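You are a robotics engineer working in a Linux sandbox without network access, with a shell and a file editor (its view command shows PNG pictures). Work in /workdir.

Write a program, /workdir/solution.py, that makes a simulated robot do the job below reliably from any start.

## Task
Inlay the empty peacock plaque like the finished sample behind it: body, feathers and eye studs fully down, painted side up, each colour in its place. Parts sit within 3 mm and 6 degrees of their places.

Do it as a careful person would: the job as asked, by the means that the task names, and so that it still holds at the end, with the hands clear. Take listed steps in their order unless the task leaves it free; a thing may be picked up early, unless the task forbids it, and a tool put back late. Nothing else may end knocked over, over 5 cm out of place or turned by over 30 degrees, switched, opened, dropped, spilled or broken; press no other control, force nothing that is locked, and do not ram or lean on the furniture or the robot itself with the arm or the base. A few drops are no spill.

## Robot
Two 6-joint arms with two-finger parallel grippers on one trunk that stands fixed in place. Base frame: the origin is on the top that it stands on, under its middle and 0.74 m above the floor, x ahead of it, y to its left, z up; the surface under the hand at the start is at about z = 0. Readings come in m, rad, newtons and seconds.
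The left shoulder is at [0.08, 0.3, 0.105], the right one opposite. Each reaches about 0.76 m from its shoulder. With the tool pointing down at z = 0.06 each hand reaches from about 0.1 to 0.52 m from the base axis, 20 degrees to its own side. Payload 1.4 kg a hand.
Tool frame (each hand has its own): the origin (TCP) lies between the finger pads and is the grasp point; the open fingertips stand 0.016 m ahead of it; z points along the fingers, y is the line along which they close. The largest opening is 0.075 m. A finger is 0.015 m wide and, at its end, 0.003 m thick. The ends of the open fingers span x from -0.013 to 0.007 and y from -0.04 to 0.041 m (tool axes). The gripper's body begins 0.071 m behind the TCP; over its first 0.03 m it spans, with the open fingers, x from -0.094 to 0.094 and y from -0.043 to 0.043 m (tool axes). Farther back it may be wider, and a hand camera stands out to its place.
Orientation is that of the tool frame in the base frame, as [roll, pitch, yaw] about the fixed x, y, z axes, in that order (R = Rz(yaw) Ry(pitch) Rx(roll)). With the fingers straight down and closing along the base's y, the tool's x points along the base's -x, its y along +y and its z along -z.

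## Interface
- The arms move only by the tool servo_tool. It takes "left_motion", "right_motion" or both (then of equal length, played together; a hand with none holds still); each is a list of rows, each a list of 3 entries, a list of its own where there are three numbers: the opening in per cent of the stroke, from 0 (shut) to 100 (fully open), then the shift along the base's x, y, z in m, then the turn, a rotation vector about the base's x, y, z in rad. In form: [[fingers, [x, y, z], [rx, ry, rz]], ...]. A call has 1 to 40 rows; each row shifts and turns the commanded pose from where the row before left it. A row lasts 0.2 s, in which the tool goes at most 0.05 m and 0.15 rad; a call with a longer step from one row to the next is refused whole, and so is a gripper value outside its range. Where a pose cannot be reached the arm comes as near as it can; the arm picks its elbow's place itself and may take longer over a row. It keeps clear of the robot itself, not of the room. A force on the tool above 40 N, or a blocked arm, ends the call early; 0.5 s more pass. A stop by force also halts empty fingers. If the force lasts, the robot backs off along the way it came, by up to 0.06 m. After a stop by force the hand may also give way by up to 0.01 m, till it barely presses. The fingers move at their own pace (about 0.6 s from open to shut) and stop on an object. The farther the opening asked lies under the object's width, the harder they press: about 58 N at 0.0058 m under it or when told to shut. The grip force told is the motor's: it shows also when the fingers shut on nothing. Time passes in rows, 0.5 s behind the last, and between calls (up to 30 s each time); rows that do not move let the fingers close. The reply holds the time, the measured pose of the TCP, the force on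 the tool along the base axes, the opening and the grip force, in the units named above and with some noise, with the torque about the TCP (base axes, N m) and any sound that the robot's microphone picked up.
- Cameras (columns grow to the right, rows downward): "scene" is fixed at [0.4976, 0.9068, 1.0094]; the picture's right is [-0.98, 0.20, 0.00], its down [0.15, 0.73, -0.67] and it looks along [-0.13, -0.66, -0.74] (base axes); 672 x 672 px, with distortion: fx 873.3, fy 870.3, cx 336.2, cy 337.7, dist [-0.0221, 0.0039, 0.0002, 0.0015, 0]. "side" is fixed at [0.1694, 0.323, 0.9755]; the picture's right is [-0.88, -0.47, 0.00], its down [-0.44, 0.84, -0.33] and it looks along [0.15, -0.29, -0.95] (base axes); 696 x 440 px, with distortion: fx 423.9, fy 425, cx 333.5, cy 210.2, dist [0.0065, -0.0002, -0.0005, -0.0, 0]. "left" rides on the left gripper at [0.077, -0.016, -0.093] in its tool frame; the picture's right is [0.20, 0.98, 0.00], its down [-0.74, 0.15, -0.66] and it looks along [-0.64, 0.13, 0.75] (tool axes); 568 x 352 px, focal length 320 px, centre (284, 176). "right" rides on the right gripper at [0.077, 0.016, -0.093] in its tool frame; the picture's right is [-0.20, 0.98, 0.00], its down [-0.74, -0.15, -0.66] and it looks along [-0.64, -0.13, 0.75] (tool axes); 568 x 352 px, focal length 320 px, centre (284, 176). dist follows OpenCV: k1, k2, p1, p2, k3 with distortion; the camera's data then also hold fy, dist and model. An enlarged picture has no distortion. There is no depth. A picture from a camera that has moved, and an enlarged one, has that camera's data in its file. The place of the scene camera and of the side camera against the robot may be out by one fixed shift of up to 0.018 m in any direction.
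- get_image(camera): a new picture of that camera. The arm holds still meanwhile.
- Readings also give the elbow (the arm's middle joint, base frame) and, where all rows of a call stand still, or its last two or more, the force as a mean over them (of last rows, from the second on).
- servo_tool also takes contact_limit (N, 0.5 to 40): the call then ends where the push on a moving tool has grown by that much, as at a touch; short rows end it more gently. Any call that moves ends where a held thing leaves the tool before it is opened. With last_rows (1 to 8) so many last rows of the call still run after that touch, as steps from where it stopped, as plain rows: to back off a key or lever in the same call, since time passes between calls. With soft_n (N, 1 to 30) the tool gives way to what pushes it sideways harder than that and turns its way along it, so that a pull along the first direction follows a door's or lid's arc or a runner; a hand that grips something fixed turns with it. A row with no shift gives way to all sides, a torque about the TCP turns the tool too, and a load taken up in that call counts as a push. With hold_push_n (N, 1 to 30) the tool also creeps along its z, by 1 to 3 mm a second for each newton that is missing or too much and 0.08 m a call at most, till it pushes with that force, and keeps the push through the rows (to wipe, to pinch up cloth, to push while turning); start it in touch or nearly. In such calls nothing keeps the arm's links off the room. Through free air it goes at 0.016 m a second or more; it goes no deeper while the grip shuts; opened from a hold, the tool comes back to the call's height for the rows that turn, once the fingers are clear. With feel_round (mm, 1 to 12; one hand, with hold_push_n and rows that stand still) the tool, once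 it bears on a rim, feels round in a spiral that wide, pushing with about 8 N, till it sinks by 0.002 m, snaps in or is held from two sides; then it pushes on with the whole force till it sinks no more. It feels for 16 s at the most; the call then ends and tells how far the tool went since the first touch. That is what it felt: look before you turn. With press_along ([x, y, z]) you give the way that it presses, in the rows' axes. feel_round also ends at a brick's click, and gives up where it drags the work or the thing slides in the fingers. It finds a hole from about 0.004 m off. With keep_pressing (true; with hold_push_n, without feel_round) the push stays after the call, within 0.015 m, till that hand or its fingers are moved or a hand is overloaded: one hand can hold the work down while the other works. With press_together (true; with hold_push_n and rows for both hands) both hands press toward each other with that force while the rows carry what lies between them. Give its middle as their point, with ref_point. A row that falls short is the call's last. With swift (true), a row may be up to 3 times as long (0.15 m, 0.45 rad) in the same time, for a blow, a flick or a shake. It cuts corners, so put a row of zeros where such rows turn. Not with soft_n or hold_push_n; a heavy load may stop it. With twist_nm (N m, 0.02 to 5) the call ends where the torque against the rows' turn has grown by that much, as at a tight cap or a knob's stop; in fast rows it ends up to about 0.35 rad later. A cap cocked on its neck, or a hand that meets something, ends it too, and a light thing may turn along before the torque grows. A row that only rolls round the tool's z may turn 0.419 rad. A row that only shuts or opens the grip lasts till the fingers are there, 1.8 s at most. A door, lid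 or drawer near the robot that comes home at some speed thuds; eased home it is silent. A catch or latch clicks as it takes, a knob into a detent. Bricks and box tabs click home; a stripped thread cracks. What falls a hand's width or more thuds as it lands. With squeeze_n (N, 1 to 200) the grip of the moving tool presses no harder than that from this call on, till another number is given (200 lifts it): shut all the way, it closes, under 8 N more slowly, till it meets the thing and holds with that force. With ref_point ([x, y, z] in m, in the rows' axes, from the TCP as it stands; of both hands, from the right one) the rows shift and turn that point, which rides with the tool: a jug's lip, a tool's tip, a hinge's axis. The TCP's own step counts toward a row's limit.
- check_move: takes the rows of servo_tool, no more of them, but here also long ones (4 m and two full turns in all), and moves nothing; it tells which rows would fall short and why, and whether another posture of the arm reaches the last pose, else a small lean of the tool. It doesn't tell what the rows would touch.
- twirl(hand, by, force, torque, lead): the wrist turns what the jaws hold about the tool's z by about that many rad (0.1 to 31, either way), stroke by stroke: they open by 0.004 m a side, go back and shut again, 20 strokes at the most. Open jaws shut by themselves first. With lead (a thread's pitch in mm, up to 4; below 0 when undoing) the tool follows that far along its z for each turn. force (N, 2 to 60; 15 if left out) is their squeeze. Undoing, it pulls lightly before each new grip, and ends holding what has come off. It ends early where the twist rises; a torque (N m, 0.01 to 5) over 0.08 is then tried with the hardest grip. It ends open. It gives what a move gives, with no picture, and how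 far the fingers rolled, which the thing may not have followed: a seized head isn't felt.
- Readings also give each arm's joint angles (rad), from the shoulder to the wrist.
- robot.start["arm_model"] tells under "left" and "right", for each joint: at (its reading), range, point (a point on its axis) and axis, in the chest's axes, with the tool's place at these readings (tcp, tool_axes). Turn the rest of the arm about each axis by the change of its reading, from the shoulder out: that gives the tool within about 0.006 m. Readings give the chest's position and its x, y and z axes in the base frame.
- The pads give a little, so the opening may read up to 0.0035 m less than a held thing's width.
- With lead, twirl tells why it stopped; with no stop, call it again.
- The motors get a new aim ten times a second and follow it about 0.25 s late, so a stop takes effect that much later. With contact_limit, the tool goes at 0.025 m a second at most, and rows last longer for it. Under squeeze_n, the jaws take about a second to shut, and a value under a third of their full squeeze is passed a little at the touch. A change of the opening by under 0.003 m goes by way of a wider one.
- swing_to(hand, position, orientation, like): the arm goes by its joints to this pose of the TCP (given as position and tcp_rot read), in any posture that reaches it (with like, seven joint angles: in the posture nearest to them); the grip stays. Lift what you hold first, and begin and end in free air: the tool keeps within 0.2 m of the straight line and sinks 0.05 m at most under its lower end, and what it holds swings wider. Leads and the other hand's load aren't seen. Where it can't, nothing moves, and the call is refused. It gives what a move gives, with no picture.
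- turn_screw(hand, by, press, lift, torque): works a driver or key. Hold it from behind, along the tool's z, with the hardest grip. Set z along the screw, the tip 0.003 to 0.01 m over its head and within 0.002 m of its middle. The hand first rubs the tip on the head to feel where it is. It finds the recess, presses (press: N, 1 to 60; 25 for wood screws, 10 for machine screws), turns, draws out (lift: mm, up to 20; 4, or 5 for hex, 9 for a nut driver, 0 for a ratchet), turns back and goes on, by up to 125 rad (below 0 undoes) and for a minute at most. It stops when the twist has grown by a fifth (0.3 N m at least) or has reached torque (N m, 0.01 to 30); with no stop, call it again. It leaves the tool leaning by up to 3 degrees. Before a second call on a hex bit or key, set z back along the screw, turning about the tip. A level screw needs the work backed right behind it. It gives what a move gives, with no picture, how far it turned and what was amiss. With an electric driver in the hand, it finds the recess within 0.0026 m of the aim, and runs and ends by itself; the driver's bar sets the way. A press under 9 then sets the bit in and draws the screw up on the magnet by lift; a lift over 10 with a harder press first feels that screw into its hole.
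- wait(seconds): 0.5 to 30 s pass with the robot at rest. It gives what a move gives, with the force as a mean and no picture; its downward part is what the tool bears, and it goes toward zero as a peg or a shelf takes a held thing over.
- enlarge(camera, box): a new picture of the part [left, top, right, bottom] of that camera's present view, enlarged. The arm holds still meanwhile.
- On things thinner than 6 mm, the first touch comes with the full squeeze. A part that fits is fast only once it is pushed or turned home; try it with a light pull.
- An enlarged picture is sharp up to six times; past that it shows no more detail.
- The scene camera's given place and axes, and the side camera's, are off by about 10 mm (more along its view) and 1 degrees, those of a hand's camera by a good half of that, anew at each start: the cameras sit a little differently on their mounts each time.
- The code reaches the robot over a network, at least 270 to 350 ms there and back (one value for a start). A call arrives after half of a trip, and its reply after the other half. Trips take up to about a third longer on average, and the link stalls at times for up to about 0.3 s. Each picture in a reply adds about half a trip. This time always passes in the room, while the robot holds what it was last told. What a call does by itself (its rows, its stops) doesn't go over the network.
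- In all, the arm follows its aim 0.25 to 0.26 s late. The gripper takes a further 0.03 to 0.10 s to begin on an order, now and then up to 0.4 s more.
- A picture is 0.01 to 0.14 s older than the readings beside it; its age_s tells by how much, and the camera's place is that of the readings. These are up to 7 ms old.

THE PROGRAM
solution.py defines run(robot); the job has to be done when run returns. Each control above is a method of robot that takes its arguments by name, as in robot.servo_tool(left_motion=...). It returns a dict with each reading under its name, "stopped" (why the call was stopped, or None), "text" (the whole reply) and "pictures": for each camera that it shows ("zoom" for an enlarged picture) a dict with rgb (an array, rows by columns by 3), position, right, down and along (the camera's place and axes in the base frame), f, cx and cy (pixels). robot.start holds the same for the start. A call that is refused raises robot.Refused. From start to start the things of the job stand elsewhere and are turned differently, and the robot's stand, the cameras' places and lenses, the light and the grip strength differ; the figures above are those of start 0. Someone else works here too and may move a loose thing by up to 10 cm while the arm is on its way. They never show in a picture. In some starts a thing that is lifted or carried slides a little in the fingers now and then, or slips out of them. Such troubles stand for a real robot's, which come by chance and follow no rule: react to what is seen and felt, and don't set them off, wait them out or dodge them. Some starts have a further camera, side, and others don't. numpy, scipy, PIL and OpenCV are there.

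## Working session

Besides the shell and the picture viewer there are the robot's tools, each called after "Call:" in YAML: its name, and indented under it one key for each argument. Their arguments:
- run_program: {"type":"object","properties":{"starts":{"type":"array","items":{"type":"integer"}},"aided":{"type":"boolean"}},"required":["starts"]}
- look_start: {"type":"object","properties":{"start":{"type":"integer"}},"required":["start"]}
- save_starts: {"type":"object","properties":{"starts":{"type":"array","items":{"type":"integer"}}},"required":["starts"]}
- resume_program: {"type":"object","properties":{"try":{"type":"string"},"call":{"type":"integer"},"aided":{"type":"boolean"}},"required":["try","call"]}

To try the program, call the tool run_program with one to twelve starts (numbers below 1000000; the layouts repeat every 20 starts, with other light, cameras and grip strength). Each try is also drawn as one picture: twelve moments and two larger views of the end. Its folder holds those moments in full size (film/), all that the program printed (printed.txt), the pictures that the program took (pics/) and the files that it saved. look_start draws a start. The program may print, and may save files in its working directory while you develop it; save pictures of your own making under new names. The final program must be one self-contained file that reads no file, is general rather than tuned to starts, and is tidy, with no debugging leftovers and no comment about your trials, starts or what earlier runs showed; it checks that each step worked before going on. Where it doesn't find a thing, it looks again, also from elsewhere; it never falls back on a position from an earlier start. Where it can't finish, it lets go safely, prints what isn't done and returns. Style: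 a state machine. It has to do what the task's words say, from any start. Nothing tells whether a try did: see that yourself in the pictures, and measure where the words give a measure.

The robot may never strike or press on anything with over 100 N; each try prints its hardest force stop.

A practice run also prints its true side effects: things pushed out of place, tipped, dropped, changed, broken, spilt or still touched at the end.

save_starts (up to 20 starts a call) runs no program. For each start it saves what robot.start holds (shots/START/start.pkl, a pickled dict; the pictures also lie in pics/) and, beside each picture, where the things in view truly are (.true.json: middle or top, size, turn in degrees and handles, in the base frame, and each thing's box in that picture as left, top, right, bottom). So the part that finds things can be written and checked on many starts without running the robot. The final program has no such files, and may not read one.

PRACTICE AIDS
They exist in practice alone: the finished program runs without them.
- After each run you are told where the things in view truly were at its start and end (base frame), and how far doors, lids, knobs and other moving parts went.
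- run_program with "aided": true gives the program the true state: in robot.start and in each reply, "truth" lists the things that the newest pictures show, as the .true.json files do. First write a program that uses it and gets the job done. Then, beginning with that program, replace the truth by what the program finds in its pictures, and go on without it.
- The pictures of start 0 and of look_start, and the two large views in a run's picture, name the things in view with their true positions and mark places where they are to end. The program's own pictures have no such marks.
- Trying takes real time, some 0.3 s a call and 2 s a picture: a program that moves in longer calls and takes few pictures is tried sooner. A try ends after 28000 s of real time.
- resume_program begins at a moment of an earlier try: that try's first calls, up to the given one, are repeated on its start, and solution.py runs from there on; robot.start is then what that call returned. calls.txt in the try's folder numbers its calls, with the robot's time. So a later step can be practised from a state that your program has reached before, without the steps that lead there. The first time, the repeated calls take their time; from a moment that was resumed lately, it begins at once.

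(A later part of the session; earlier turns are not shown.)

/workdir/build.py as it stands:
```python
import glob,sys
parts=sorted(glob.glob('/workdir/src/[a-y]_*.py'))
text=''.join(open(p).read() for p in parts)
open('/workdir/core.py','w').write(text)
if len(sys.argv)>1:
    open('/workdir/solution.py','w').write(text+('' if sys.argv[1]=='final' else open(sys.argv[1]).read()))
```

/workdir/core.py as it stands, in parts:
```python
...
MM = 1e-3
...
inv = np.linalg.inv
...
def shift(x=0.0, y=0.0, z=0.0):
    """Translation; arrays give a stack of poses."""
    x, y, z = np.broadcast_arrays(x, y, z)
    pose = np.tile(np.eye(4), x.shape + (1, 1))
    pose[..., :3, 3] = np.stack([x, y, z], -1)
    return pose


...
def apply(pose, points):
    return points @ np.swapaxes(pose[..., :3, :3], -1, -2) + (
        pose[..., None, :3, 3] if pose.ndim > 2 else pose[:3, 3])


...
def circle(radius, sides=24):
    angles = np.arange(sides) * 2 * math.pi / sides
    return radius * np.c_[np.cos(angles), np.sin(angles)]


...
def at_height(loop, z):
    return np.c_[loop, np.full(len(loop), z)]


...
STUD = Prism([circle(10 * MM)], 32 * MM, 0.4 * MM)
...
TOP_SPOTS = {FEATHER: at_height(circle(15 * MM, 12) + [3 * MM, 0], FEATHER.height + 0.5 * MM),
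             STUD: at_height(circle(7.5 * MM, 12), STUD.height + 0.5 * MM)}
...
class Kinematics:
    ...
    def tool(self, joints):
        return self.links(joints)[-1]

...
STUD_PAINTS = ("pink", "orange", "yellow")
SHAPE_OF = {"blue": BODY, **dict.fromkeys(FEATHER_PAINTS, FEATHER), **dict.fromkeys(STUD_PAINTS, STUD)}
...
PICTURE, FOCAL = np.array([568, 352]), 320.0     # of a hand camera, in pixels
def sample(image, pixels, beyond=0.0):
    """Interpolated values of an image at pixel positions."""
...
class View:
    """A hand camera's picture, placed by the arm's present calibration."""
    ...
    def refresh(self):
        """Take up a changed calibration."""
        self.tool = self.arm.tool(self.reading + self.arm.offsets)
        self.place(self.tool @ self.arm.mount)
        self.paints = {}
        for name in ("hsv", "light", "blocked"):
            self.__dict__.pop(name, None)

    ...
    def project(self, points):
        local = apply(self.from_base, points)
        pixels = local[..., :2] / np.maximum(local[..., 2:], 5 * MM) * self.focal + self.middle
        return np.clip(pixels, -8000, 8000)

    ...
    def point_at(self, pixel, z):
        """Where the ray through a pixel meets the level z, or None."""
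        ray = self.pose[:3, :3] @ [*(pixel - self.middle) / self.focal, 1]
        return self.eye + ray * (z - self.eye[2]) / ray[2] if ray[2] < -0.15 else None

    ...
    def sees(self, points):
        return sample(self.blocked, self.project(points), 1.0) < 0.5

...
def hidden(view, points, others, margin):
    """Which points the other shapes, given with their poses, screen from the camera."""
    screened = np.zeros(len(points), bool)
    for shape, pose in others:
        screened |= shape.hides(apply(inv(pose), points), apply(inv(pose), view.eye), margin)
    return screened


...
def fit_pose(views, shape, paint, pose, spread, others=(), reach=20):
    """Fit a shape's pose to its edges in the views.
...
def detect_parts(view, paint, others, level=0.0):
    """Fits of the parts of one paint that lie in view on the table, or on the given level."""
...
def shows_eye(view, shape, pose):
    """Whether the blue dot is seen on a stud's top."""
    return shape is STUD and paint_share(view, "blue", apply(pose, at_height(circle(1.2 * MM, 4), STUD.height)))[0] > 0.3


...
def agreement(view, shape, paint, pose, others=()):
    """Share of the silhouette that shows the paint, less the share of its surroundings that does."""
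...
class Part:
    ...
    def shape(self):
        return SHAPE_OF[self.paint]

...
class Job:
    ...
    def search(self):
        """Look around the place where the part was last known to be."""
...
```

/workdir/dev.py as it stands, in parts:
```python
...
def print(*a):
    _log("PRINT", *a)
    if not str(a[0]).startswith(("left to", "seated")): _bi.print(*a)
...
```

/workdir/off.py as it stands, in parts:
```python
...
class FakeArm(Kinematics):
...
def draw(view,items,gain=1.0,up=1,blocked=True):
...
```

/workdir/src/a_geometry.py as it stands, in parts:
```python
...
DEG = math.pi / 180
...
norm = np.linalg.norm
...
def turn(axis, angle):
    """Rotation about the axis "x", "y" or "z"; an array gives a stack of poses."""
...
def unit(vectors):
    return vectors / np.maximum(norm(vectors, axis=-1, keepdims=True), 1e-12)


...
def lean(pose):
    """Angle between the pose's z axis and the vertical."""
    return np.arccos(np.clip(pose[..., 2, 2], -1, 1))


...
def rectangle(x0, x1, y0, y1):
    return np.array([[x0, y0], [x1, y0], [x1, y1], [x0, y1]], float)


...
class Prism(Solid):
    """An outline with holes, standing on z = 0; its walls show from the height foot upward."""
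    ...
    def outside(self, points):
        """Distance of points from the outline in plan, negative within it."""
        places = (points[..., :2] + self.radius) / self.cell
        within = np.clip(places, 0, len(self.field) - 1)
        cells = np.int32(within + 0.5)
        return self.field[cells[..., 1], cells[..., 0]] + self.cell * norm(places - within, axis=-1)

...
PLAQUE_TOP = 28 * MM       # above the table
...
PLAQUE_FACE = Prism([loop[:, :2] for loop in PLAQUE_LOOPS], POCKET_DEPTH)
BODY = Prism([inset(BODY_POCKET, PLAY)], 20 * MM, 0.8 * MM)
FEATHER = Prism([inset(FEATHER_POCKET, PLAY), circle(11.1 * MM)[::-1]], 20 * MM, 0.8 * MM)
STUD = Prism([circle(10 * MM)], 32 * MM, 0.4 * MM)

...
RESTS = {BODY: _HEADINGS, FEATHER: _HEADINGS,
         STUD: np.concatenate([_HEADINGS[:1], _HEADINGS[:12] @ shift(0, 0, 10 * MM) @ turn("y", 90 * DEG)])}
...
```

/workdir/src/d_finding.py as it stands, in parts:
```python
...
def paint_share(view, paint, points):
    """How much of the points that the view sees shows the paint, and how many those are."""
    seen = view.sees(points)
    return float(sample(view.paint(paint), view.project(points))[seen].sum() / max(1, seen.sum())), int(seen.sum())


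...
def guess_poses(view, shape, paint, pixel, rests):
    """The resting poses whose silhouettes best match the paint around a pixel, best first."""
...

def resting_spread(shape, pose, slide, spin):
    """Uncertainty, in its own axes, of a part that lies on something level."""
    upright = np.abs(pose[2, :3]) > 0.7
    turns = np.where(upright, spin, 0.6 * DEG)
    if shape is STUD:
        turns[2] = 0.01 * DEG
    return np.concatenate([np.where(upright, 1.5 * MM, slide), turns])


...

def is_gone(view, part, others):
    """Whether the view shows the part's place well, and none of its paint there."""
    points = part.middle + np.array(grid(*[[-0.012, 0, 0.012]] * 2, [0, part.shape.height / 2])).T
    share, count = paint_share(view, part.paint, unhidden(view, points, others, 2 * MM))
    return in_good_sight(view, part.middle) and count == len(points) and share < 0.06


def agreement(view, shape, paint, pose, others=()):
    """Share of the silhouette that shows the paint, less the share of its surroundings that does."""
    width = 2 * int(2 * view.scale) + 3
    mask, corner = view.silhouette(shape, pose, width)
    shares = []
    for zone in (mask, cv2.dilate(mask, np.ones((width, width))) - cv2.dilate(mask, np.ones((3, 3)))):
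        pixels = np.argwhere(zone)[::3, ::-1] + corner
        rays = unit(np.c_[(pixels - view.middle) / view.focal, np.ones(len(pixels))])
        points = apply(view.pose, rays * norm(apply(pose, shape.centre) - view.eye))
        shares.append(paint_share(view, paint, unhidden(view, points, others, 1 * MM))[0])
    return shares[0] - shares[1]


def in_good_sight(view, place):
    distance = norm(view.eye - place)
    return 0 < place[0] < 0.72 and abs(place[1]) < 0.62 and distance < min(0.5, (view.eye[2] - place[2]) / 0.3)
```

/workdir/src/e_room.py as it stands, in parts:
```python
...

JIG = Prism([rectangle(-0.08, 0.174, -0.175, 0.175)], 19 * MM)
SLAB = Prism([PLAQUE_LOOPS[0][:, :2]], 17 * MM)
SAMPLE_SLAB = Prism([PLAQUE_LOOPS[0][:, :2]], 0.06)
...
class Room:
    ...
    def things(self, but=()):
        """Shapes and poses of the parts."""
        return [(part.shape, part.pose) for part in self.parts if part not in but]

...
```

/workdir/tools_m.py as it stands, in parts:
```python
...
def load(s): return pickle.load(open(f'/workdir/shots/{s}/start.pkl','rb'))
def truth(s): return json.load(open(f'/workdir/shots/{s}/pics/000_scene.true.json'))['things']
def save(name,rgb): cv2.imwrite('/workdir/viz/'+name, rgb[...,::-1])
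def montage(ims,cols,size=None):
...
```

```bash
cd /workdir
cat tools_m.py off.py t12.py; python3 - <<'EOF'
from tools_m import *
for t in truth(3): print(t['name'] if 'name' in t else t)
EOF
grep -E "det (orange|pink|yellow)|look|STATE" runs/007*/dev.txt | sed -n 14,90p | cut -c1-130
```

```text
import pickle, json, numpy as np, cv2
def load(s): return pickle.load(open(f'/workdir/shots/{s}/start.pkl','rb'))
def truth(s): return json.load(open(f'/workdir/shots/{s}/pics/000_scene.true.json'))['things']
def save(name,rgb): cv2.imwrite('/workdir/viz/'+name, rgb[...,::-1])
def montage(ims,cols,size=None):
    if size: ims=[cv2.resize(i,size,interpolation=cv2.INTER_AREA) for i in ims]
    h=max(i.shape[0] for i in ims); w=max(i.shape[1] for i in ims)
    rows=(len(ims)+cols-1)//cols
    out=np.zeros((rows*h,cols*w,3),np.uint8)
    for k,i in enumerate(ims):
        out[k//cols*h:k//cols*h+i.shape[0],k%cols*w:k%cols*w+i.shape[1]]=i
    return out
import pickle, time, numpy as np, cv2
from core import *
from tools_m import save, montage, load, truth
np.set_printoptions(precision=2,suppress=True,linewidth=170)
class FakeArm(Kinematics):
    def __init__(s,side):
        super().__init__(side); s.white=np.ones(3); s.calibrated=False
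def views_of(run):
    L=pickle.load(open(f'/workdir/runs/{run}/log.pkl','rb'))
    arms={'left':FakeArm(1),'right':FakeArm(-1)}; out=[]; gap={'left':.075,'right':.075}
    for n,k,o in L:
        for h in gap:
            if isinstance(o,dict) and h+'_finger_gap' in o: gap[h]=o[h+'_finger_gap']
        if n in('get_image','enlarge') and k['camera'] in arms:
            h=k['camera']; out.append((h,n,View(arms[h],list(o['pictures'].values())[0],gap[h])))
    return arms,out
def draw(view,items,gain=1.0,up=1,blocked=True):
    im=np.clip(view.rgb*float(gain),0,255).astype('u1')
    if up>1: im=cv2.resize(im,None,fx=up,fy=up,interpolation=cv2.INTER_CUBIC)
    if blocked:
        cs,_=cv2.findContours(view.blocked.astype('u1'),cv2.RETR_LIST,cv2.CHAIN_APPROX_SIMPLE)
        cv2.drawContours(im,[c*up for c in cs],-1,(255,255,0),1)
    for it in items:
        shape,pose=it[:2]; col=it[2] if len(it)>2 else (255,0,255)
        p=shape.edges(apply(inv(pose),view.eye))[0]
        for u in (view.project(apply(pose,p))+.5)*up-.5:
            if 0<=u[0]<im.shape[1]-1 and 0<=u[1]<im.shape[0]-1: im[int(round(u[1])),int(round(u[0]))]=col
    return im
def v6(T): v=vector_of(T); return np.r_[v[:3]*1e3,v[3:]/DEG]
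def calibrated(run,nmax=99,which=None):
    arms,V=views_of(run); S=[]
    for i,(h,n,v) in enumerate(V):
        if n=='get_image' and (which is None or i in which):
            f=find_plaque(v,shift(0.317,0.08,PLAQUE_TOP),0.15)
            if f.good and f.count>200: S.append((v,v.relative(f)))
    A=[a for a in arms.values() if any(v.arm is a for v,_ in S)]
    pl,m=calibrate(A,S,{},shift(0.317,0.08,PLAQUE_TOP))
    pl,m=calibrate(A,S,{a:fit_fingers([v for v,_ in S if v.arm is a]) for a in A},pl)
    for a in A:
        c=np.median(np.vstack([v.rgb[v.paint('cream')>.5] for v,_ in S if v.arm is a]),0); w=CREAM/c; a.white=w/w[1]; a.calibrated=True
    for h,n,v in V: v.refresh()
    return arms,V,pl
from off import *
import json,glob
class R: pass
PF=['green','purple','teal','green','teal','purple']; PS=['orange','yellow','pink','yellow','orange','pink']
def world(s):
    r=R(); r.start=load(s); arms=[Arm(r,'left',1),Arm(r,'right',-1)]; room=Room(arms)
    T=truth(s)[:13]; allt={t['name']:t for f in glob.glob(f'shots/{s}/pics/*.true.json') for t in json.load(open(f))['things']}
    return arms,room,T,allt
if __name__=='__main__':
  import sys
  for s in map(int,sys.argv[1:]):
    arms,room,T,allt=world(s)
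    p=allt.get('empty peacock plaque') or allt.get('plaque jig'); c=p['centre'] if p else [0.364,allt['lotus petal']['centre'][1]-0.419 if 'lotus petal' in allt else .08]
    pl=shift(c[0]-.047,c[1],PLAQUE_TOP); room.set_plaque(pl); room.set_sample(pl@shift(.284,.03)@SAMPLE_STANCE)
    room.clutter.add(room.clutter.points[...,1]<c[1]+.355)
    nf=ns=0
    for t in T:
        if 'body' in t['name']: paint='blue'
        elif 'feather' in t['name']: paint=PF[nf]; nf+=1
        elif 'stud' in t['name']: paint=PS[ns]; ns+=1
        else: continue
        room.parts.append(Part(paint,shift(*t['centre'][:2])@turn('z',(t['yaw']+90)*DEG)@shift(*-SHAPE_OF[paint].centre[:2])))
    seats=[('blue',pl@BODY_SEAT)]+[(a,pl@b) for P in (PF,PS) for a,b in zip(P,FEATHER_SEATS)]; txt=''; t0=time.time()
    for paint,seat in seats:
        c=[(plan_transfer(room,p,seat) or plan_drag(room,p),p) for p in room.parts if p.paint==paint and p.seat is None]
        if not c: txt+=' none'; continue
        g=[x for x in c if x[0]]
        if not g: txt+=f' FAIL{paint}{c[0][1].middle[:2]}'; c[0][1].seat=1; c[0][1].pose=seat; continue
        tr,p=min(g,key=lambda x:x[0].cost); txt+=' '
        for k in range(4):
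            txt+=f"{tr.arm.name[0]}{round((180-lean(tr.grip)/DEG))}"+('/' if abs(tr.grip[0,1])>.1 and p.shape is not STUD else '')+('^' if abs(tr.grip[2,1])>.02 else ''); p.pose=tr.goal
            if tr.kind=='seat': break
            if tr.kind=='drag': txt+=f'DRAG{(tr.goal[:2,3]*1e3).round()}'
            tr=plan_transfer(room,p,seat) or plan_drag(room,p)
        p.seat=1
    print(s,round(pl[1,3],2),txt,round(time.time()-t0),flush=True)
peacock body
tail feather
eye stud
tail feather
eye stud
tail feather
eye stud
tail feather
eye stud
tail feather
eye stud
tail feather
eye stud
lotus petal
empty peacock plaque
plaque jig
[  31   71.2   66]   look r x1.0 q [ 38.   3.  -3. -14.   9.  24.]
[  33   76.3   71]   look r x1.0 q [  44.   18.   -9.  -49.   37. -103.]
[  33   76.3   75] STATE READ_SAMPLE plaque [323.7  73.7  28.    0.    0.   -1.9] [-1.9  0.1 -0.3 -2.4  0.7 -1.5] [ 0.7 -4.9 -4.2 
[  35   83.5   80]   look r x1.0 q [ 57.  25. -25. -59. -13. -97.]
[  35   83.5   81] STATE SURVEY blue green purple teal green teal purple orange yellow pink yellow orange pink
[  37   88.7   87]   look r x1.0 q [  6. -17.  18. -20.  19. -84.]
[  37   88.7   87]     det pink [ 515.1 -186.3   -0.7   -0.    -0.1    0. ] s0.90 n66
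[  37   88.7   87]     det pink [ 421.6 -296.6   -0.6   -0.1   -0.1    0. ] s0.83 n60
[  37   88.7   87]     det yellow [ 516.4 -253.5   -0.3   -0.1    0.     0. ] s0.83 n44
[  39   93.3   92]   look r x1.0 q [ 49.  43. -33. -32.  41. -89.]
[  41   99.1   98]   look r x1.0 q [   3.   29.  -26.  -36.   18. -109.]
[  41   99.1   98]     det pink [ 516.8 -190.3   -0.8   -0.1    0.3    0. ] s0.70 n47
[  43  104.8  104]   look r x1.0 q [ 67.  37. -30. -64.  22. -98.]
[  45  112.5  113]   look r x1.0 q [ 58. -40.  34. -12.   4. -63.]
[  45  112.5  113]     det pink [ 450.4 -302.2   10.7 -117.8   18.1  117.9] s0.81 n58
[  48  121.5  121]   look l x1.0 q [ 23.   5.  14. -65. -43. 108.]
[  50  127.1  126]   look l x1.0 q [-48.  51. -46. -25. -46.  48.]
[  50  127.1  126]     det pink [ 431.  -303.4   -0.3   -0.1   -0.1   -0. ] s0.92 n66
[  50  127.1  126]     det orange [ 264.  -317.8   -0.5   -0.2   -0.1   -0. ] s0.90 n66
[  50  127.1  127]     det yellow [ 490.2 -272.6   10.7 -108.8   31.8  108.8] s0.71 n51
[  50  127.1  127]     det yellow [ 531.1 -259.5   -0.6   -0.2    0.    -0. ] s0.94 n44
[  52  132.6  133]   look l x1.0 q [-16.  -2.  16. -20. -35.  88.]
[  54  140.5  141]   look l x1.0 q [  -7.  -13.   22.  -12.   34. -105.]
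[  54  140.5  143] STATE SURVEY blue green purple teal green teal purple orange yellow pink yellow orange pink
[  56  145.2  147]   look l x1.0 q [  -8.  -13.   22.  -12.   35. -105.]
[  58  151.8  155]   look l x1.0 q [-49.  43. -36.  -6. -43.  39.]
[  58  151.8  156]     det pink [ 427.9 -304.6   -0.4   -0.1   -0.1   -0. ] s0.94 n60
[  60  159.7  164]   look l x1.0 q [ -52.   42.  -28.  -56.   13. -106.]
[  60  159.7  165]     det pink [ 520.5 -189.7   -0.5   -0.3   -0.2    0. ] s0.88 n63
[  60  159.7  165]     det pink [ 422.3 -303.8   -0.4   -0.2   -0.     0. ] s0.94 n68
[  60  159.7  165]     det yellow [ 522.5 -259.6   -0.2   -0.2   -0.    -0. ] s0.95 n69
[  60  159.7  165]     det yellow [ 460.3 -258.8   -0.3   -0.2   -0.1    0. ] s0.95 n69
[  63  167.8  173]   look l x1.0 q [-39. -16.  35. -19. -25.  23.]
[  65  174.0  181]   look l x1.0 q [ 19.  33. -25. -27. -29.  97.]
[  68  184.8  194]   look r x1.0 q [  5.   6.  14. -13. -27. 103.]
[  70  192.3  202]   look r x1.0 q [ 66.  33. -11. -45.  35. -90.]
[  72  198.2  211]   look r x1.0 q [ 11.  22.  -1. -59.  39. -89.]
[  74  202.5  216]   look r x1.0 q [-17.  -0.  16. -61.  13. -59.]
[  74  202.5  217] STATE CHOOSE missing {'orange': 1} known 12
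[  74  202.5  219] STATE APPROACH body blue at [ 585.  -133.3   -2.3   -0.1    0.     1.8] stage right tilt 42 cost 6.3 goal [154.
[  76  209.9  227]   look r x1.0 q [ 17.  35. -15. -63.  13.  16.]
[  76  209.9  227] STATE GRIP 
[  84  223.1  240] STATE CARRY 
[  90  240.1  263] STATE SET_DOWN 
[  91  240.1  265]   look r x1.0 q [ 77.  17.  24. -83.  12.  15.]
[  98  251.3  276] STATE CHOOSE missing {'orange': 1} known 12
[  98  251.3  276] STATE APPROACH body blue at [155.  141.    4.3   1.1  -1.1  60.1] seat right tilt 8 cost 0.3 goal [295.7  74.6 
[ 100  253.9  279]   look r x1.0 q [ 80.  43. -39. -17.  -4. -18.]
[ 100  253.9  281] STATE GRIP 
[ 105  264.9  291] STATE CARRY 
[ 109  272.1  298] STATE ALIGN 
[ 110  272.1  299]   look r x1.0 q [ 59.  41. -29. -19.  -9. -58.]
[ 114  276.7  305]   look r x1.0 q [ 58.  40. -26. -22.  -8. -58.]
[ 118  281.1  310]   look r x1.0 q [ 58.  41. -28. -20.  -7. -58.]
[ 122  285.6  315]   look r x1.0 q [ 58.  40. -26. -21.  -8. -58.]
[ 126  290.0  320]   look r x1.0 q [ 58.  41. -26. -21.  -8. -58.]
[ 130  294.5  324]   look r x1.0 q [ 58.  41. -27. -21.  -8. -58.]
[ 134  298.9  330]   look r x1.0 q [ 58.  41. -27. -21.  -8. -58.]
[ 134  298.9  330] STATE INSERT 
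[ 135  301.7  333] STATE RELEASE 
[ 139  307.7  338] STATE CHECK 
[ 140  307.7  339]   look r x1.0 q [ 58.  41. -38. -11.  -8. -58.]
[ 140  307.7  339] STATE CHOOSE missing {'orange': 1} known 12
[ 140  307.7  339] STATE APPROACH feather 6 purple at [ 339.4 -225.2    2.5   -0.4   -0.4  -74.7] seat right tilt 0 cost 0.1 goal 
[ 142  312.5  343]   look r x1.0 q [ 28.   5.  19. -26.  -3.  79.]
[ 142  312.5  343]     det orange [ 433.  -166.2   10.6  -44.    81.9   44.1] s0.83 n60
[ 142  312.5  343]     det yellow [ 457.4 -255.3   -0.4    0.1   -0.2    0. ] s0.85 n29
[ 142  312.5  344] STATE GRIP 
[ 147  323.1  351] STATE CARRY 
[ 152  331.1  359] STATE ALIGN 
[ 153  331.1  360]   look r x1.0 q [ 51.  32. -13. -22.  -2.  49.]
[ 157  336.0  366]   look r x1.0 q [ 51.  30. -10. -24.  -1.  51.]
[ 161  340.3  371]   look r x1.0 q [ 51.  30.  -9. -24.  -1.  51.]
[ 161  340.3  371] STATE INSERT 
[ 162  343.4  374] STATE RELEASE 
[ 166  349.3  378] STATE CHECK 
[ 167  349.3  379]   look r x1.0 q [ 51.  30. -19. -14.  -1.  51.]
```

```bash
cd /workdir && cat > shot.py <<'EOF'
"""Rebuild a View (and the room's parts) from ov/NNNN.pkl"""
from off import *
import glob
def shot(run,n):
    d=pickle.load(open(glob.glob(f'/workdir/runs/{run}*/ov/{n:04d}.pkl')[0],'rb'))
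    a=FakeArm(d['side']); a.offsets,a.mount,a.white,a.calibrated=d['offsets'],d['mount'],d['white'],d['calibrated']
    v=View.__new__(View); v.arm=a; v.gap=d['gap']; v.rgb=d['rgb']; v.size=np.array(v.rgb.shape[1::-1]); v.focal=d['focal']; v.middle=d['middle']; v.reading=d['reading']; v.scale=v.focal/FOCAL; v.robot=d['robot']; v.refresh()
    return v,d
def sheet(run,ns,name,cols=2,size=None):
    ims=[cv2.imread(glob.glob(f'/workdir/runs/{run}*/ov/{n:04d}.jpg')[0])[...,::-1] for n in ns]
    save(name,montage(ims,cols,size))
if __name__=='__main__':
    import sys
    ns=list(map(int,sys.argv[3:])); sheet(sys.argv[1],ns,sys.argv[2]+'.png',1 if len(ns)==1 else 2,None if len(ns)<3 else (710,440))
EOF
python3 -c "
from tools_m import *
for t in truth(3): print(t['name'],t['centre'])"; python3 shot.py 007 c3_a 37 45 50 60 142 $(ls runs/007*/ov | grep jpg | tail -1 | cut -c1-4 | sed 's/^0*//')
```

```text
peacock body [0.607, -0.113, 0.01]
tail feather [0.514, 0.367, 0.01]
eye stud [0.442, -0.145, 0.016]
tail feather [0.34, -0.202, 0.01]
eye stud [0.465, -0.241, 0.016]
tail feather [0.226, 0.329, 0.01]
eye stud [0.522, -0.172, 0.016]
tail feather [0.16, -0.075, 0.01]
eye stud [0.526, -0.24, 0.016]
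tail feather [0.418, 0.357, 0.01]
eye stud [0.269, -0.305, 0.016]
tail feather [0.321, 0.371, 0.01]
eye stud [0.43, -0.285, 0.016]
lotus petal [0.293, 0.499, 0.053]
empty peacock plaque [0.364, 0.08, 0.02]
plaque jig [0.364, 0.08, 0.009]
```

View /workdir/viz/c3_a.png

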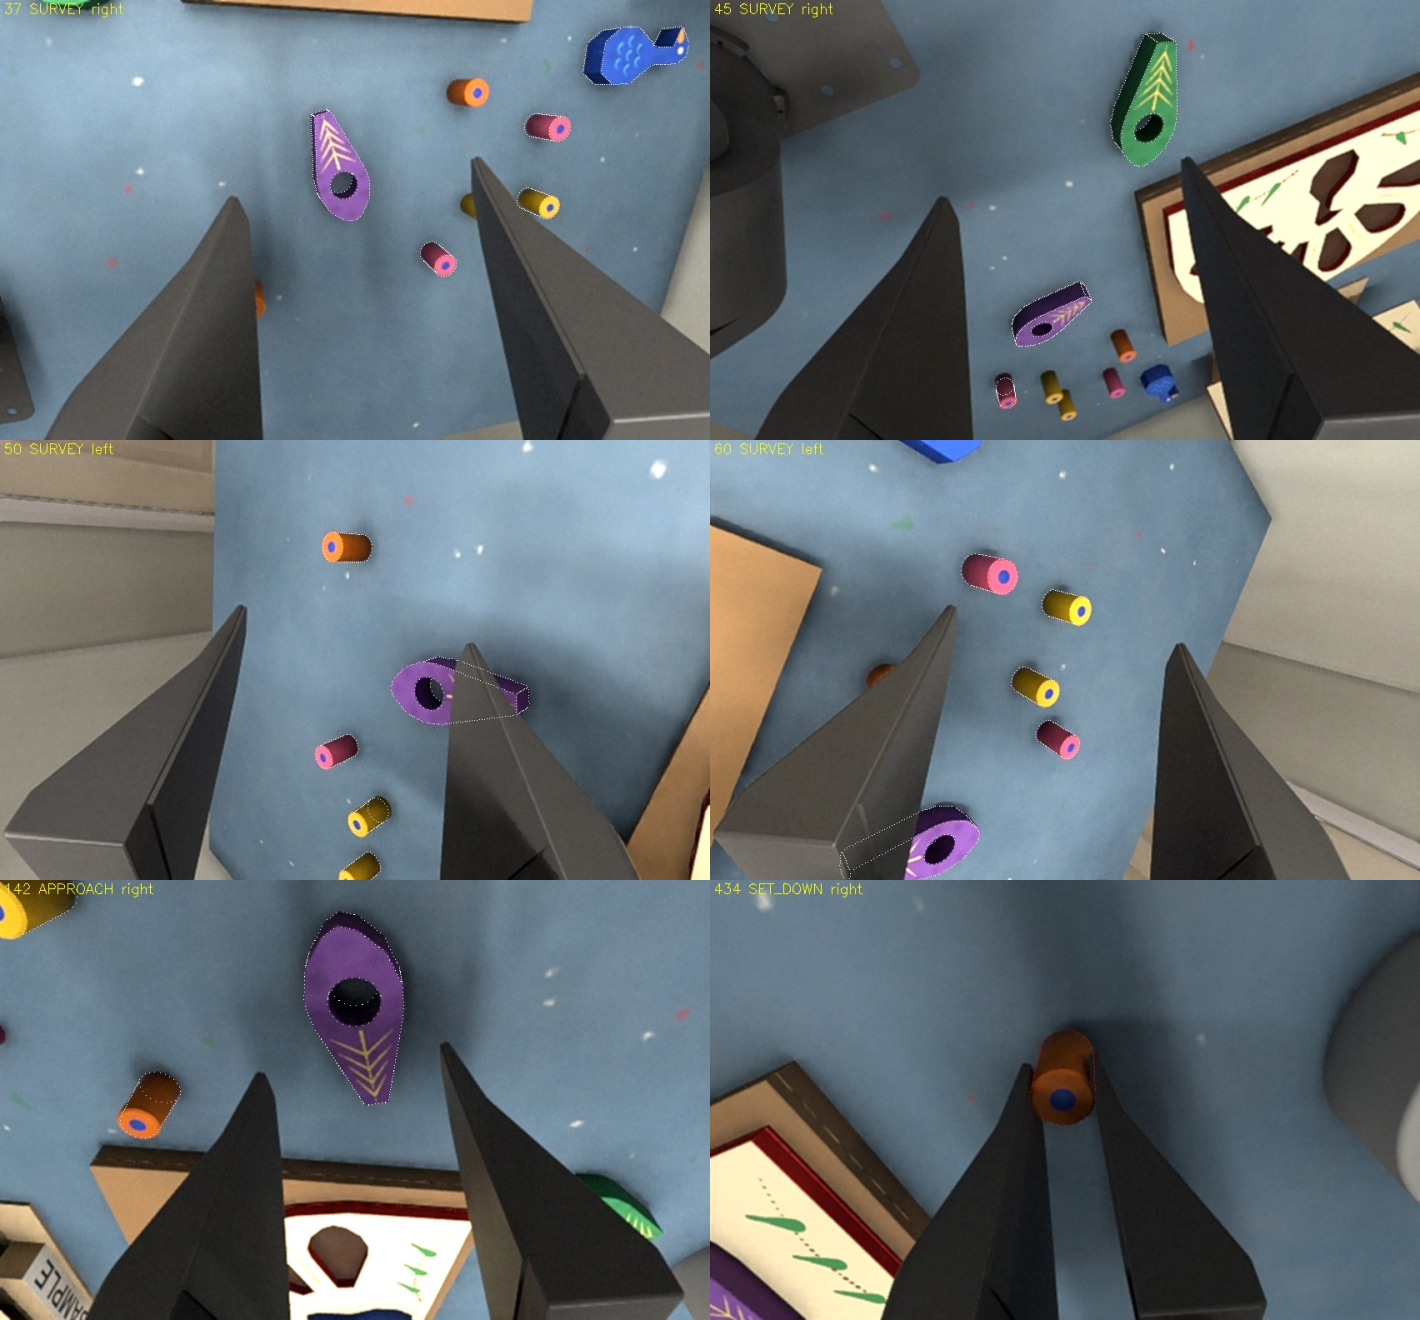

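```bash
cd /workdir && cat > t13.py <<'EOF'
from shot import *
import core
for n,paint in [(37,'orange'),(45,'pink'),(50,'yellow'),(142,'orange')]:
    v,d=shot('007',n)
    _f=core.fit_pose
    def f2(views,shape,paint,pose,*a,**k):
        f=_f(views,shape,paint,pose,*a,**k); print('   try',v6(f.pose),round(f.support,2),f.count,'agree',round(agreement(v,shape,paint,f.pose),2),shows_eye(v,shape,f.pose), sample(v.hsv,v.project(apply(f.pose,np.array([[0,0,.032]])))))
        return f
    core.fit_pose=f2; print(n,paint); print([v6(f.pose) for f in detect_parts(v,paint,[])]); core.fit_pose=_f
v,d=shot('007',434); print(v6(d['in_hand']), v.gap)
EOF
python3 t13.py
```

```text
37 orange
   try [ 437.59 -156.86   -0.87   -0.03   -0.18   -0.  ] 0.81 58 agree 0.51 True [[228.36   0.65   0.58]]
[]
45 pink
   try [ 450.45 -302.21   10.68 -117.82   18.09  117.92] 0.81 58 agree 0.78 False [[341.12   0.59   0.23]]
[array([ 450.45, -302.21,   10.68, -117.82,   18.09,  117.92])]
50 yellow
   try [ 490.17 -272.55   10.73 -108.76   31.85  108.76] 0.71 51 agree 0.76 False [[44.27  0.89  0.2 ]]
   try [ 550.36 -270.85    9.97 -110.58   29.27  110.65] 0.85 45 agree 0.76 False [[43.43  0.91  0.18]]
   try [ 531.06 -259.46   -0.6    -0.16    0.01   -0.  ] 0.94 44 agree 0.78 False [[0. 0. 0.]]
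   try [ 550.15 -270.96    9.87 -110.2    29.81  110.25] 0.85 45 agree 0.78 False [[43.42  0.91  0.18]]
[array([ 490.17, -272.55,   10.73, -108.76,   31.85,  108.76]), array([ 531.06, -259.46,   -0.6 ,   -0.16,    0.01,   -0.  ])]
142 orange
   try [ 433.04 -166.37   10.66  -44.28   81.74   44.38] 0.81 58 agree 0.76 True [[244.51   0.47   0.4 ]]
   try [ 433.   -166.21   10.61  -44.01   81.86   44.08] 0.83 60 agree 0.75 True [[243.22   0.48   0.4 ]]
[array([ 433.  , -166.21,   10.61,  -44.01,   81.86,   44.08])]
[ -6.62   0.    36.27   0.26 169.52   0.2 ] 0.0187
```

```bash
cd /workdir && cat > t13.py <<'EOF'
from shot import *
import core
for n,P in [(37,[437.6,-156.9]),(37,[515.1,-186.3]),(37,[516.4,-253.5]),(50,[264,-317.8]),(60,[520.5,-189.7]),(60,[522.5,-259.6])]:
    v,d=shot('007',n); pose=shift(P[0]*MM,P[1]*MM,-.0005)
    px=v.project(apply(pose,TOP_SPOTS[STUD])); print(n,v.arm.white,np.median(sample(v.hsv,px),0),np.median(sample(v.rgb,px),0),'dot',sample(v.rgb,v.project(apply(pose,np.array([[0,0,.032]])))))
v,d=shot('007',434)
# radius of the dot
pose=v.tool@d['in_hand']; f=fit_pose([v],STUD,'orange',pose,[.003]*3+[.05,.05,.0001],(),10); print(v6(inv(pose)@f.pose),f.support,f.count)
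for r in np.arange(2.5,6,.25): 
    c=np.float32(sample(v.rgb,v.project(apply(f.pose,at_height(circle(r*MM,16),.032))))).mean(0); print(r,c)
im=draw(v,[(STUD,f.pose)],3,6,False); c=np.int32(v.project(apply(f.pose,STUD.centre))*6); save('c3_b.png',im[c[1]-330:c[1]+330,c[0]-300:c[0]+300])
EOF
python3 t13.py
```

```text
37 [1.01 1.   1.01] [22.31  0.75  0.74] [190. 102.  45.] dot [[ 48  72 149]]
37 [1.01 1.   1.01] [345.54   0.53   0.66] [169.5  81.  101. ] dot [[ 45  61 132]]
37 [1.01 1.   1.01] [42.33  0.73  0.68] [175.  138.5  42.5] dot [[ 45  58 120]]
50 [1.   1.   1.02] [23.11  0.79  0.62] [159.5  82.   31. ] dot [[ 39  58 123]]
60 [1.   1.   1.02] [346.72   0.56   0.52] [135.  59.  75.] dot [[ 30  49 102]]
60 [1.   1.   1.02] [43.22  0.8   0.59] [150. 116.  27.] dot [[ 32  49 105]]
[ 0.55 -0.61  0.77 -0.14 -0.22 -0.  ] 0.8 24
2.5 [13.81 21.06 48.44]
2.75 [14.75 20.   45.88]
3.0 [18.19 20.12 43.25]
3.25 [23.38 20.5  40.44]
3.5 [30.5  22.56 37.38]
3.75 [38.12 24.5  33.31]
4.0 [44.88 26.12 28.44]
4.25 [50.75 27.56 23.88]
4.5 [55.44 29.   19.81]
4.75 [58.69 29.88 16.12]
5.0 [60.81 30.19 13.5 ]
5.25 [61.56 30.12 11.56]
5.5 [61.94 30.12 10.12]
5.75 [62.31 30.06  9.81]
```

View /workdir/viz/c3_b.png

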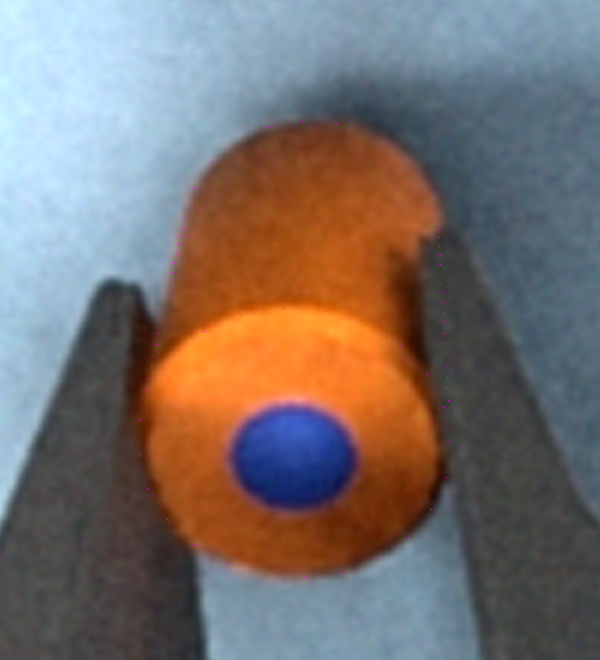

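```bash
cd /workdir && python3 - <<'EOF'
import re
def sub(f,a,b,cnt=1):
    s=open(f).read(); assert a in s,(f,a); open(f,'w').write(s.replace(a,b,cnt))
def subfn(f,name,new,indent=''):
    s=open(f).read()
    m=re.search(r'^'+indent+r'def '+name+r'\(.*?(?=^\n*(?:'+indent+r'(?:def |class |@|# )|\S)|\Z)',s[0:],re.S|re.M) 
    raise SystemExit
sub('src/a_geometry.py','STUD = Prism([circle(10 * MM)], 32 * MM, 0.4 * MM)','STUD = Prism([circle(10 * MM, 36)], 32 * MM, 0.4 * MM)\nEND_FOR_END = shift(0, 0, STUD.height) @ turn("y", math.pi)')
sub('src/a_geometry.py','circle(11.1 * MM)[::-1]','circle(11.1 * MM, 36)[::-1]')
s=open('src/d_finding.py').read()
a=s.index('def resting_spread'); b=s.index('def is_gone')
s=s[:a]+'''def resting_spread(shape, pose, slide, spin, askew=False):
    """Uncertainty, in its own axes, of a part that lies on the table, or askew on other things."""
    upright = np.abs(pose[2, :3]) > 0.7
    turns = np.where(upright | askew, spin, 0.6 * DEG)
    if shape is STUD:
        turns[2] = 0.01 * DEG
    return np.concatenate([np.where(upright & (not askew), 1.5 * MM, slide), turns])


def blobs(mask):
    """Areas and middles of the patches in a mask."""
    closed = cv2.morphologyEx(np.uint8(mask), cv2.MORPH_CLOSE, np.ones((3, 3)))
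    _, _, stats, centres = cv2.connectedComponentsWithStats(closed)
    return [(area, pixel) for area, pixel in zip(stats[1:, cv2.CC_STAT_AREA], centres[1:]) if area >= 60]


def fit_blob(view, paint, area, pixel, others, level, askew):
    """Rated fits of a part that shows as this patch of paint and rests about at that level."""
    shape = SHAPE_OF[paint]
    place = view.point_at(pixel, level + shape.height / 2)
    if place is None or not in_good_sight(view, place):
        return []
    size = area * (apply(view.from_base, place)[2] / view.focal) ** 2 / (2 * shape.radius * shape.height)
    around = [(other, pose) for other, pose in others
              if askew or other is not shape or norm(apply(pose, shape.centre) - place) > 0.6 * shape.radius + 0.01]
    if not 0.2 < size < 4 or hidden(view, place[None], around, 0)[0]:
        return []
    guesses = guess_poses(view, shape, paint, pixel, shift(0, 0, level) @ RESTS[shape])
    poses = [pose for rank, (score, pose) in enumerate(guesses)
             if rank < 3 and score > max(0.25, guesses[0][0] - 0.1) or shape is STUD and lean(pose) < 0.1]
    rated = []
    for pose in poses:
        spread = resting_spread(shape, pose, 6 * MM, 12 * DEG, askew)
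        fit = fit_pose([view], shape, paint, pose, spread, around, 12 if askew else 6)
        share = agreement(view, shape, paint, fit.pose, around) if fit.good else 0
        if share > 0.55:
            fit.pose, eye = with_eye_on_top(view, paint, fit.pose)
            rated.append((share * fit.support + 0.4 * (eye is True), fit))
    return rated


def detect_parts(view, paint, others):
    """Fits of the parts of one paint that lie in view on the table."""
    rated = [fit_blob(view, paint, area, pixel, others, 0.0, False)
             for area, pixel in blobs(view.paint(paint) * (1 - view.blocked) > 0.5)]
    return [max(tries, key=lambda pair: pair[0])[1] for tries in rated if tries]


def detect_strays(view, paint, others, known, jig):
    """Fits of parts of one paint that lie on or against the jig, other than those at the known poses."""
    shape = SHAPE_OF[paint]
    mask = np.uint8(view.paint(paint) * (1 - view.blocked) > 0.5)
    for pose in known:
        cv2.fillConvexPoly(mask, cv2.convexHull(np.int32(view.project(apply(pose, 1.1 * shape.corners)))), 0)
    fits = []
    for area, pixel in blobs(mask):
        place = view.point_at(pixel, PLAQUE_TOP)
        if place is not None and JIG.outside(apply(inv(jig), place)) < 0.04:
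            tries = [pair for level in (0.008, JIG.height, PLAQUE_TOP, PLAQUE_TOP + 0.012)
                     for pair in fit_blob(view, paint, area, pixel, others, level, True)]
            fits += [max(tries, key=lambda pair: pair[0])[1]] if tries else []
    return fits


def with_eye_on_top(view, paint, pose):
    """A stud's pose, turned end for end if its dot says so, and whether the visible end has the dot.

    The latter is None where the view cannot tell, and for other parts.
    """
    if SHAPE_OF[paint] is not STUD:
        return pose, None
    facing = unit(view.eye - apply(pose, STUD.centre)) @ pose[:3, 2]
    near, far = (pose, pose @ END_FOR_END) if facing > 0 else (pose @ END_FOR_END, pose)
    dot, ring = apply(near, at_height(circle(1.5 * MM, 6), STUD.height + 0.5 * MM)), apply(near, TOP_SPOTS[STUD])
    share, count = paint_share(view, paint, ring)
    if abs(facing) < 0.3 or count < 6 or share < 0.4 or not view.sees(dot).all():
        return pose, None
    colours = [np.float32(sample(view.rgb, view.project(points[view.sees(points)]))).mean(0) for points in (dot, ring)]
    bluer = np.subtract(*[(blue - red) / (blue + red + 1) for red, _, blue in colours])
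    return (near, True) if bluer > 0.3 else (far, False) if bluer < 0.1 else (pose, None)


'''+s[b:]
s=s.replace("for zone in (mask, cv2.dilate","for zone in (cv2.erode(mask, np.ones((3, 3))), cv2.dilate")
open('src/d_finding.py','w').write(s)
sub('src/e_room.py','JIG = Prism([rectangle(-0.08, 0.174, -0.175, 0.175)], 19 * MM)\n','')
sub('src/a_geometry.py','BODY = Prism(','JIG = Prism([rectangle(-0.08, 0.174, -0.175, 0.175)], 19 * MM)\nBODY = Prism(')
EOF
python3 build.py && cat > t13.py <<'EOF'
from shot import *
import os,time
t0=time.time()
for f in sorted(glob.glob('runs/007*/ov/*.pkl')):
    n=int(f[-8:-4])
    if not(36<n<80 or n in(142,434)): continue
    v,d=shot('007',n)
    print(n,'  '.join(f"{p[0]}{np.round(v6(f.pose)[:2])} {lean(f.pose)/DEG:.0f} {with_eye_on_top(v,p,f.pose)[1]}" for p in STUD_PAINTS for f in detect_parts(v,p,[])))
print(time.time()-t0)
EOF
python3 t13.py
```

```text
37 p[ 515. -186.] 0 True  p[ 422. -297.] 0 True  o[ 438. -157.] 0 True  y[ 517. -254.] 0 True
39 
41 p[ 518. -190.] 0 True
43 
45 p[ 419. -292.] 0 None  o[ 425. -153.] 90 False
48 
50 p[ 431. -304.] 0 True  o[ 264. -318.] 0 True  y[ 468. -259.] 0 True  y[ 531. -260.] 0 None
52 
54 
56 
58 p[ 428. -305.] 0 True  y[ 457. -254.] 90 False
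60 p[ 521. -190.] 0 True  p[ 422. -304.] 0 True  y[ 522. -260.] 0 True  y[ 460. -259.] 0 True
63 
65 
68 o[ 255. -311.] 0 True  y[ 512. -257.] 0 None
70 
72 
74 
76 
142 o[ 439. -157.] 0 True  y[ 458. -255.] 0 None
434 
1.8896186351776123
```

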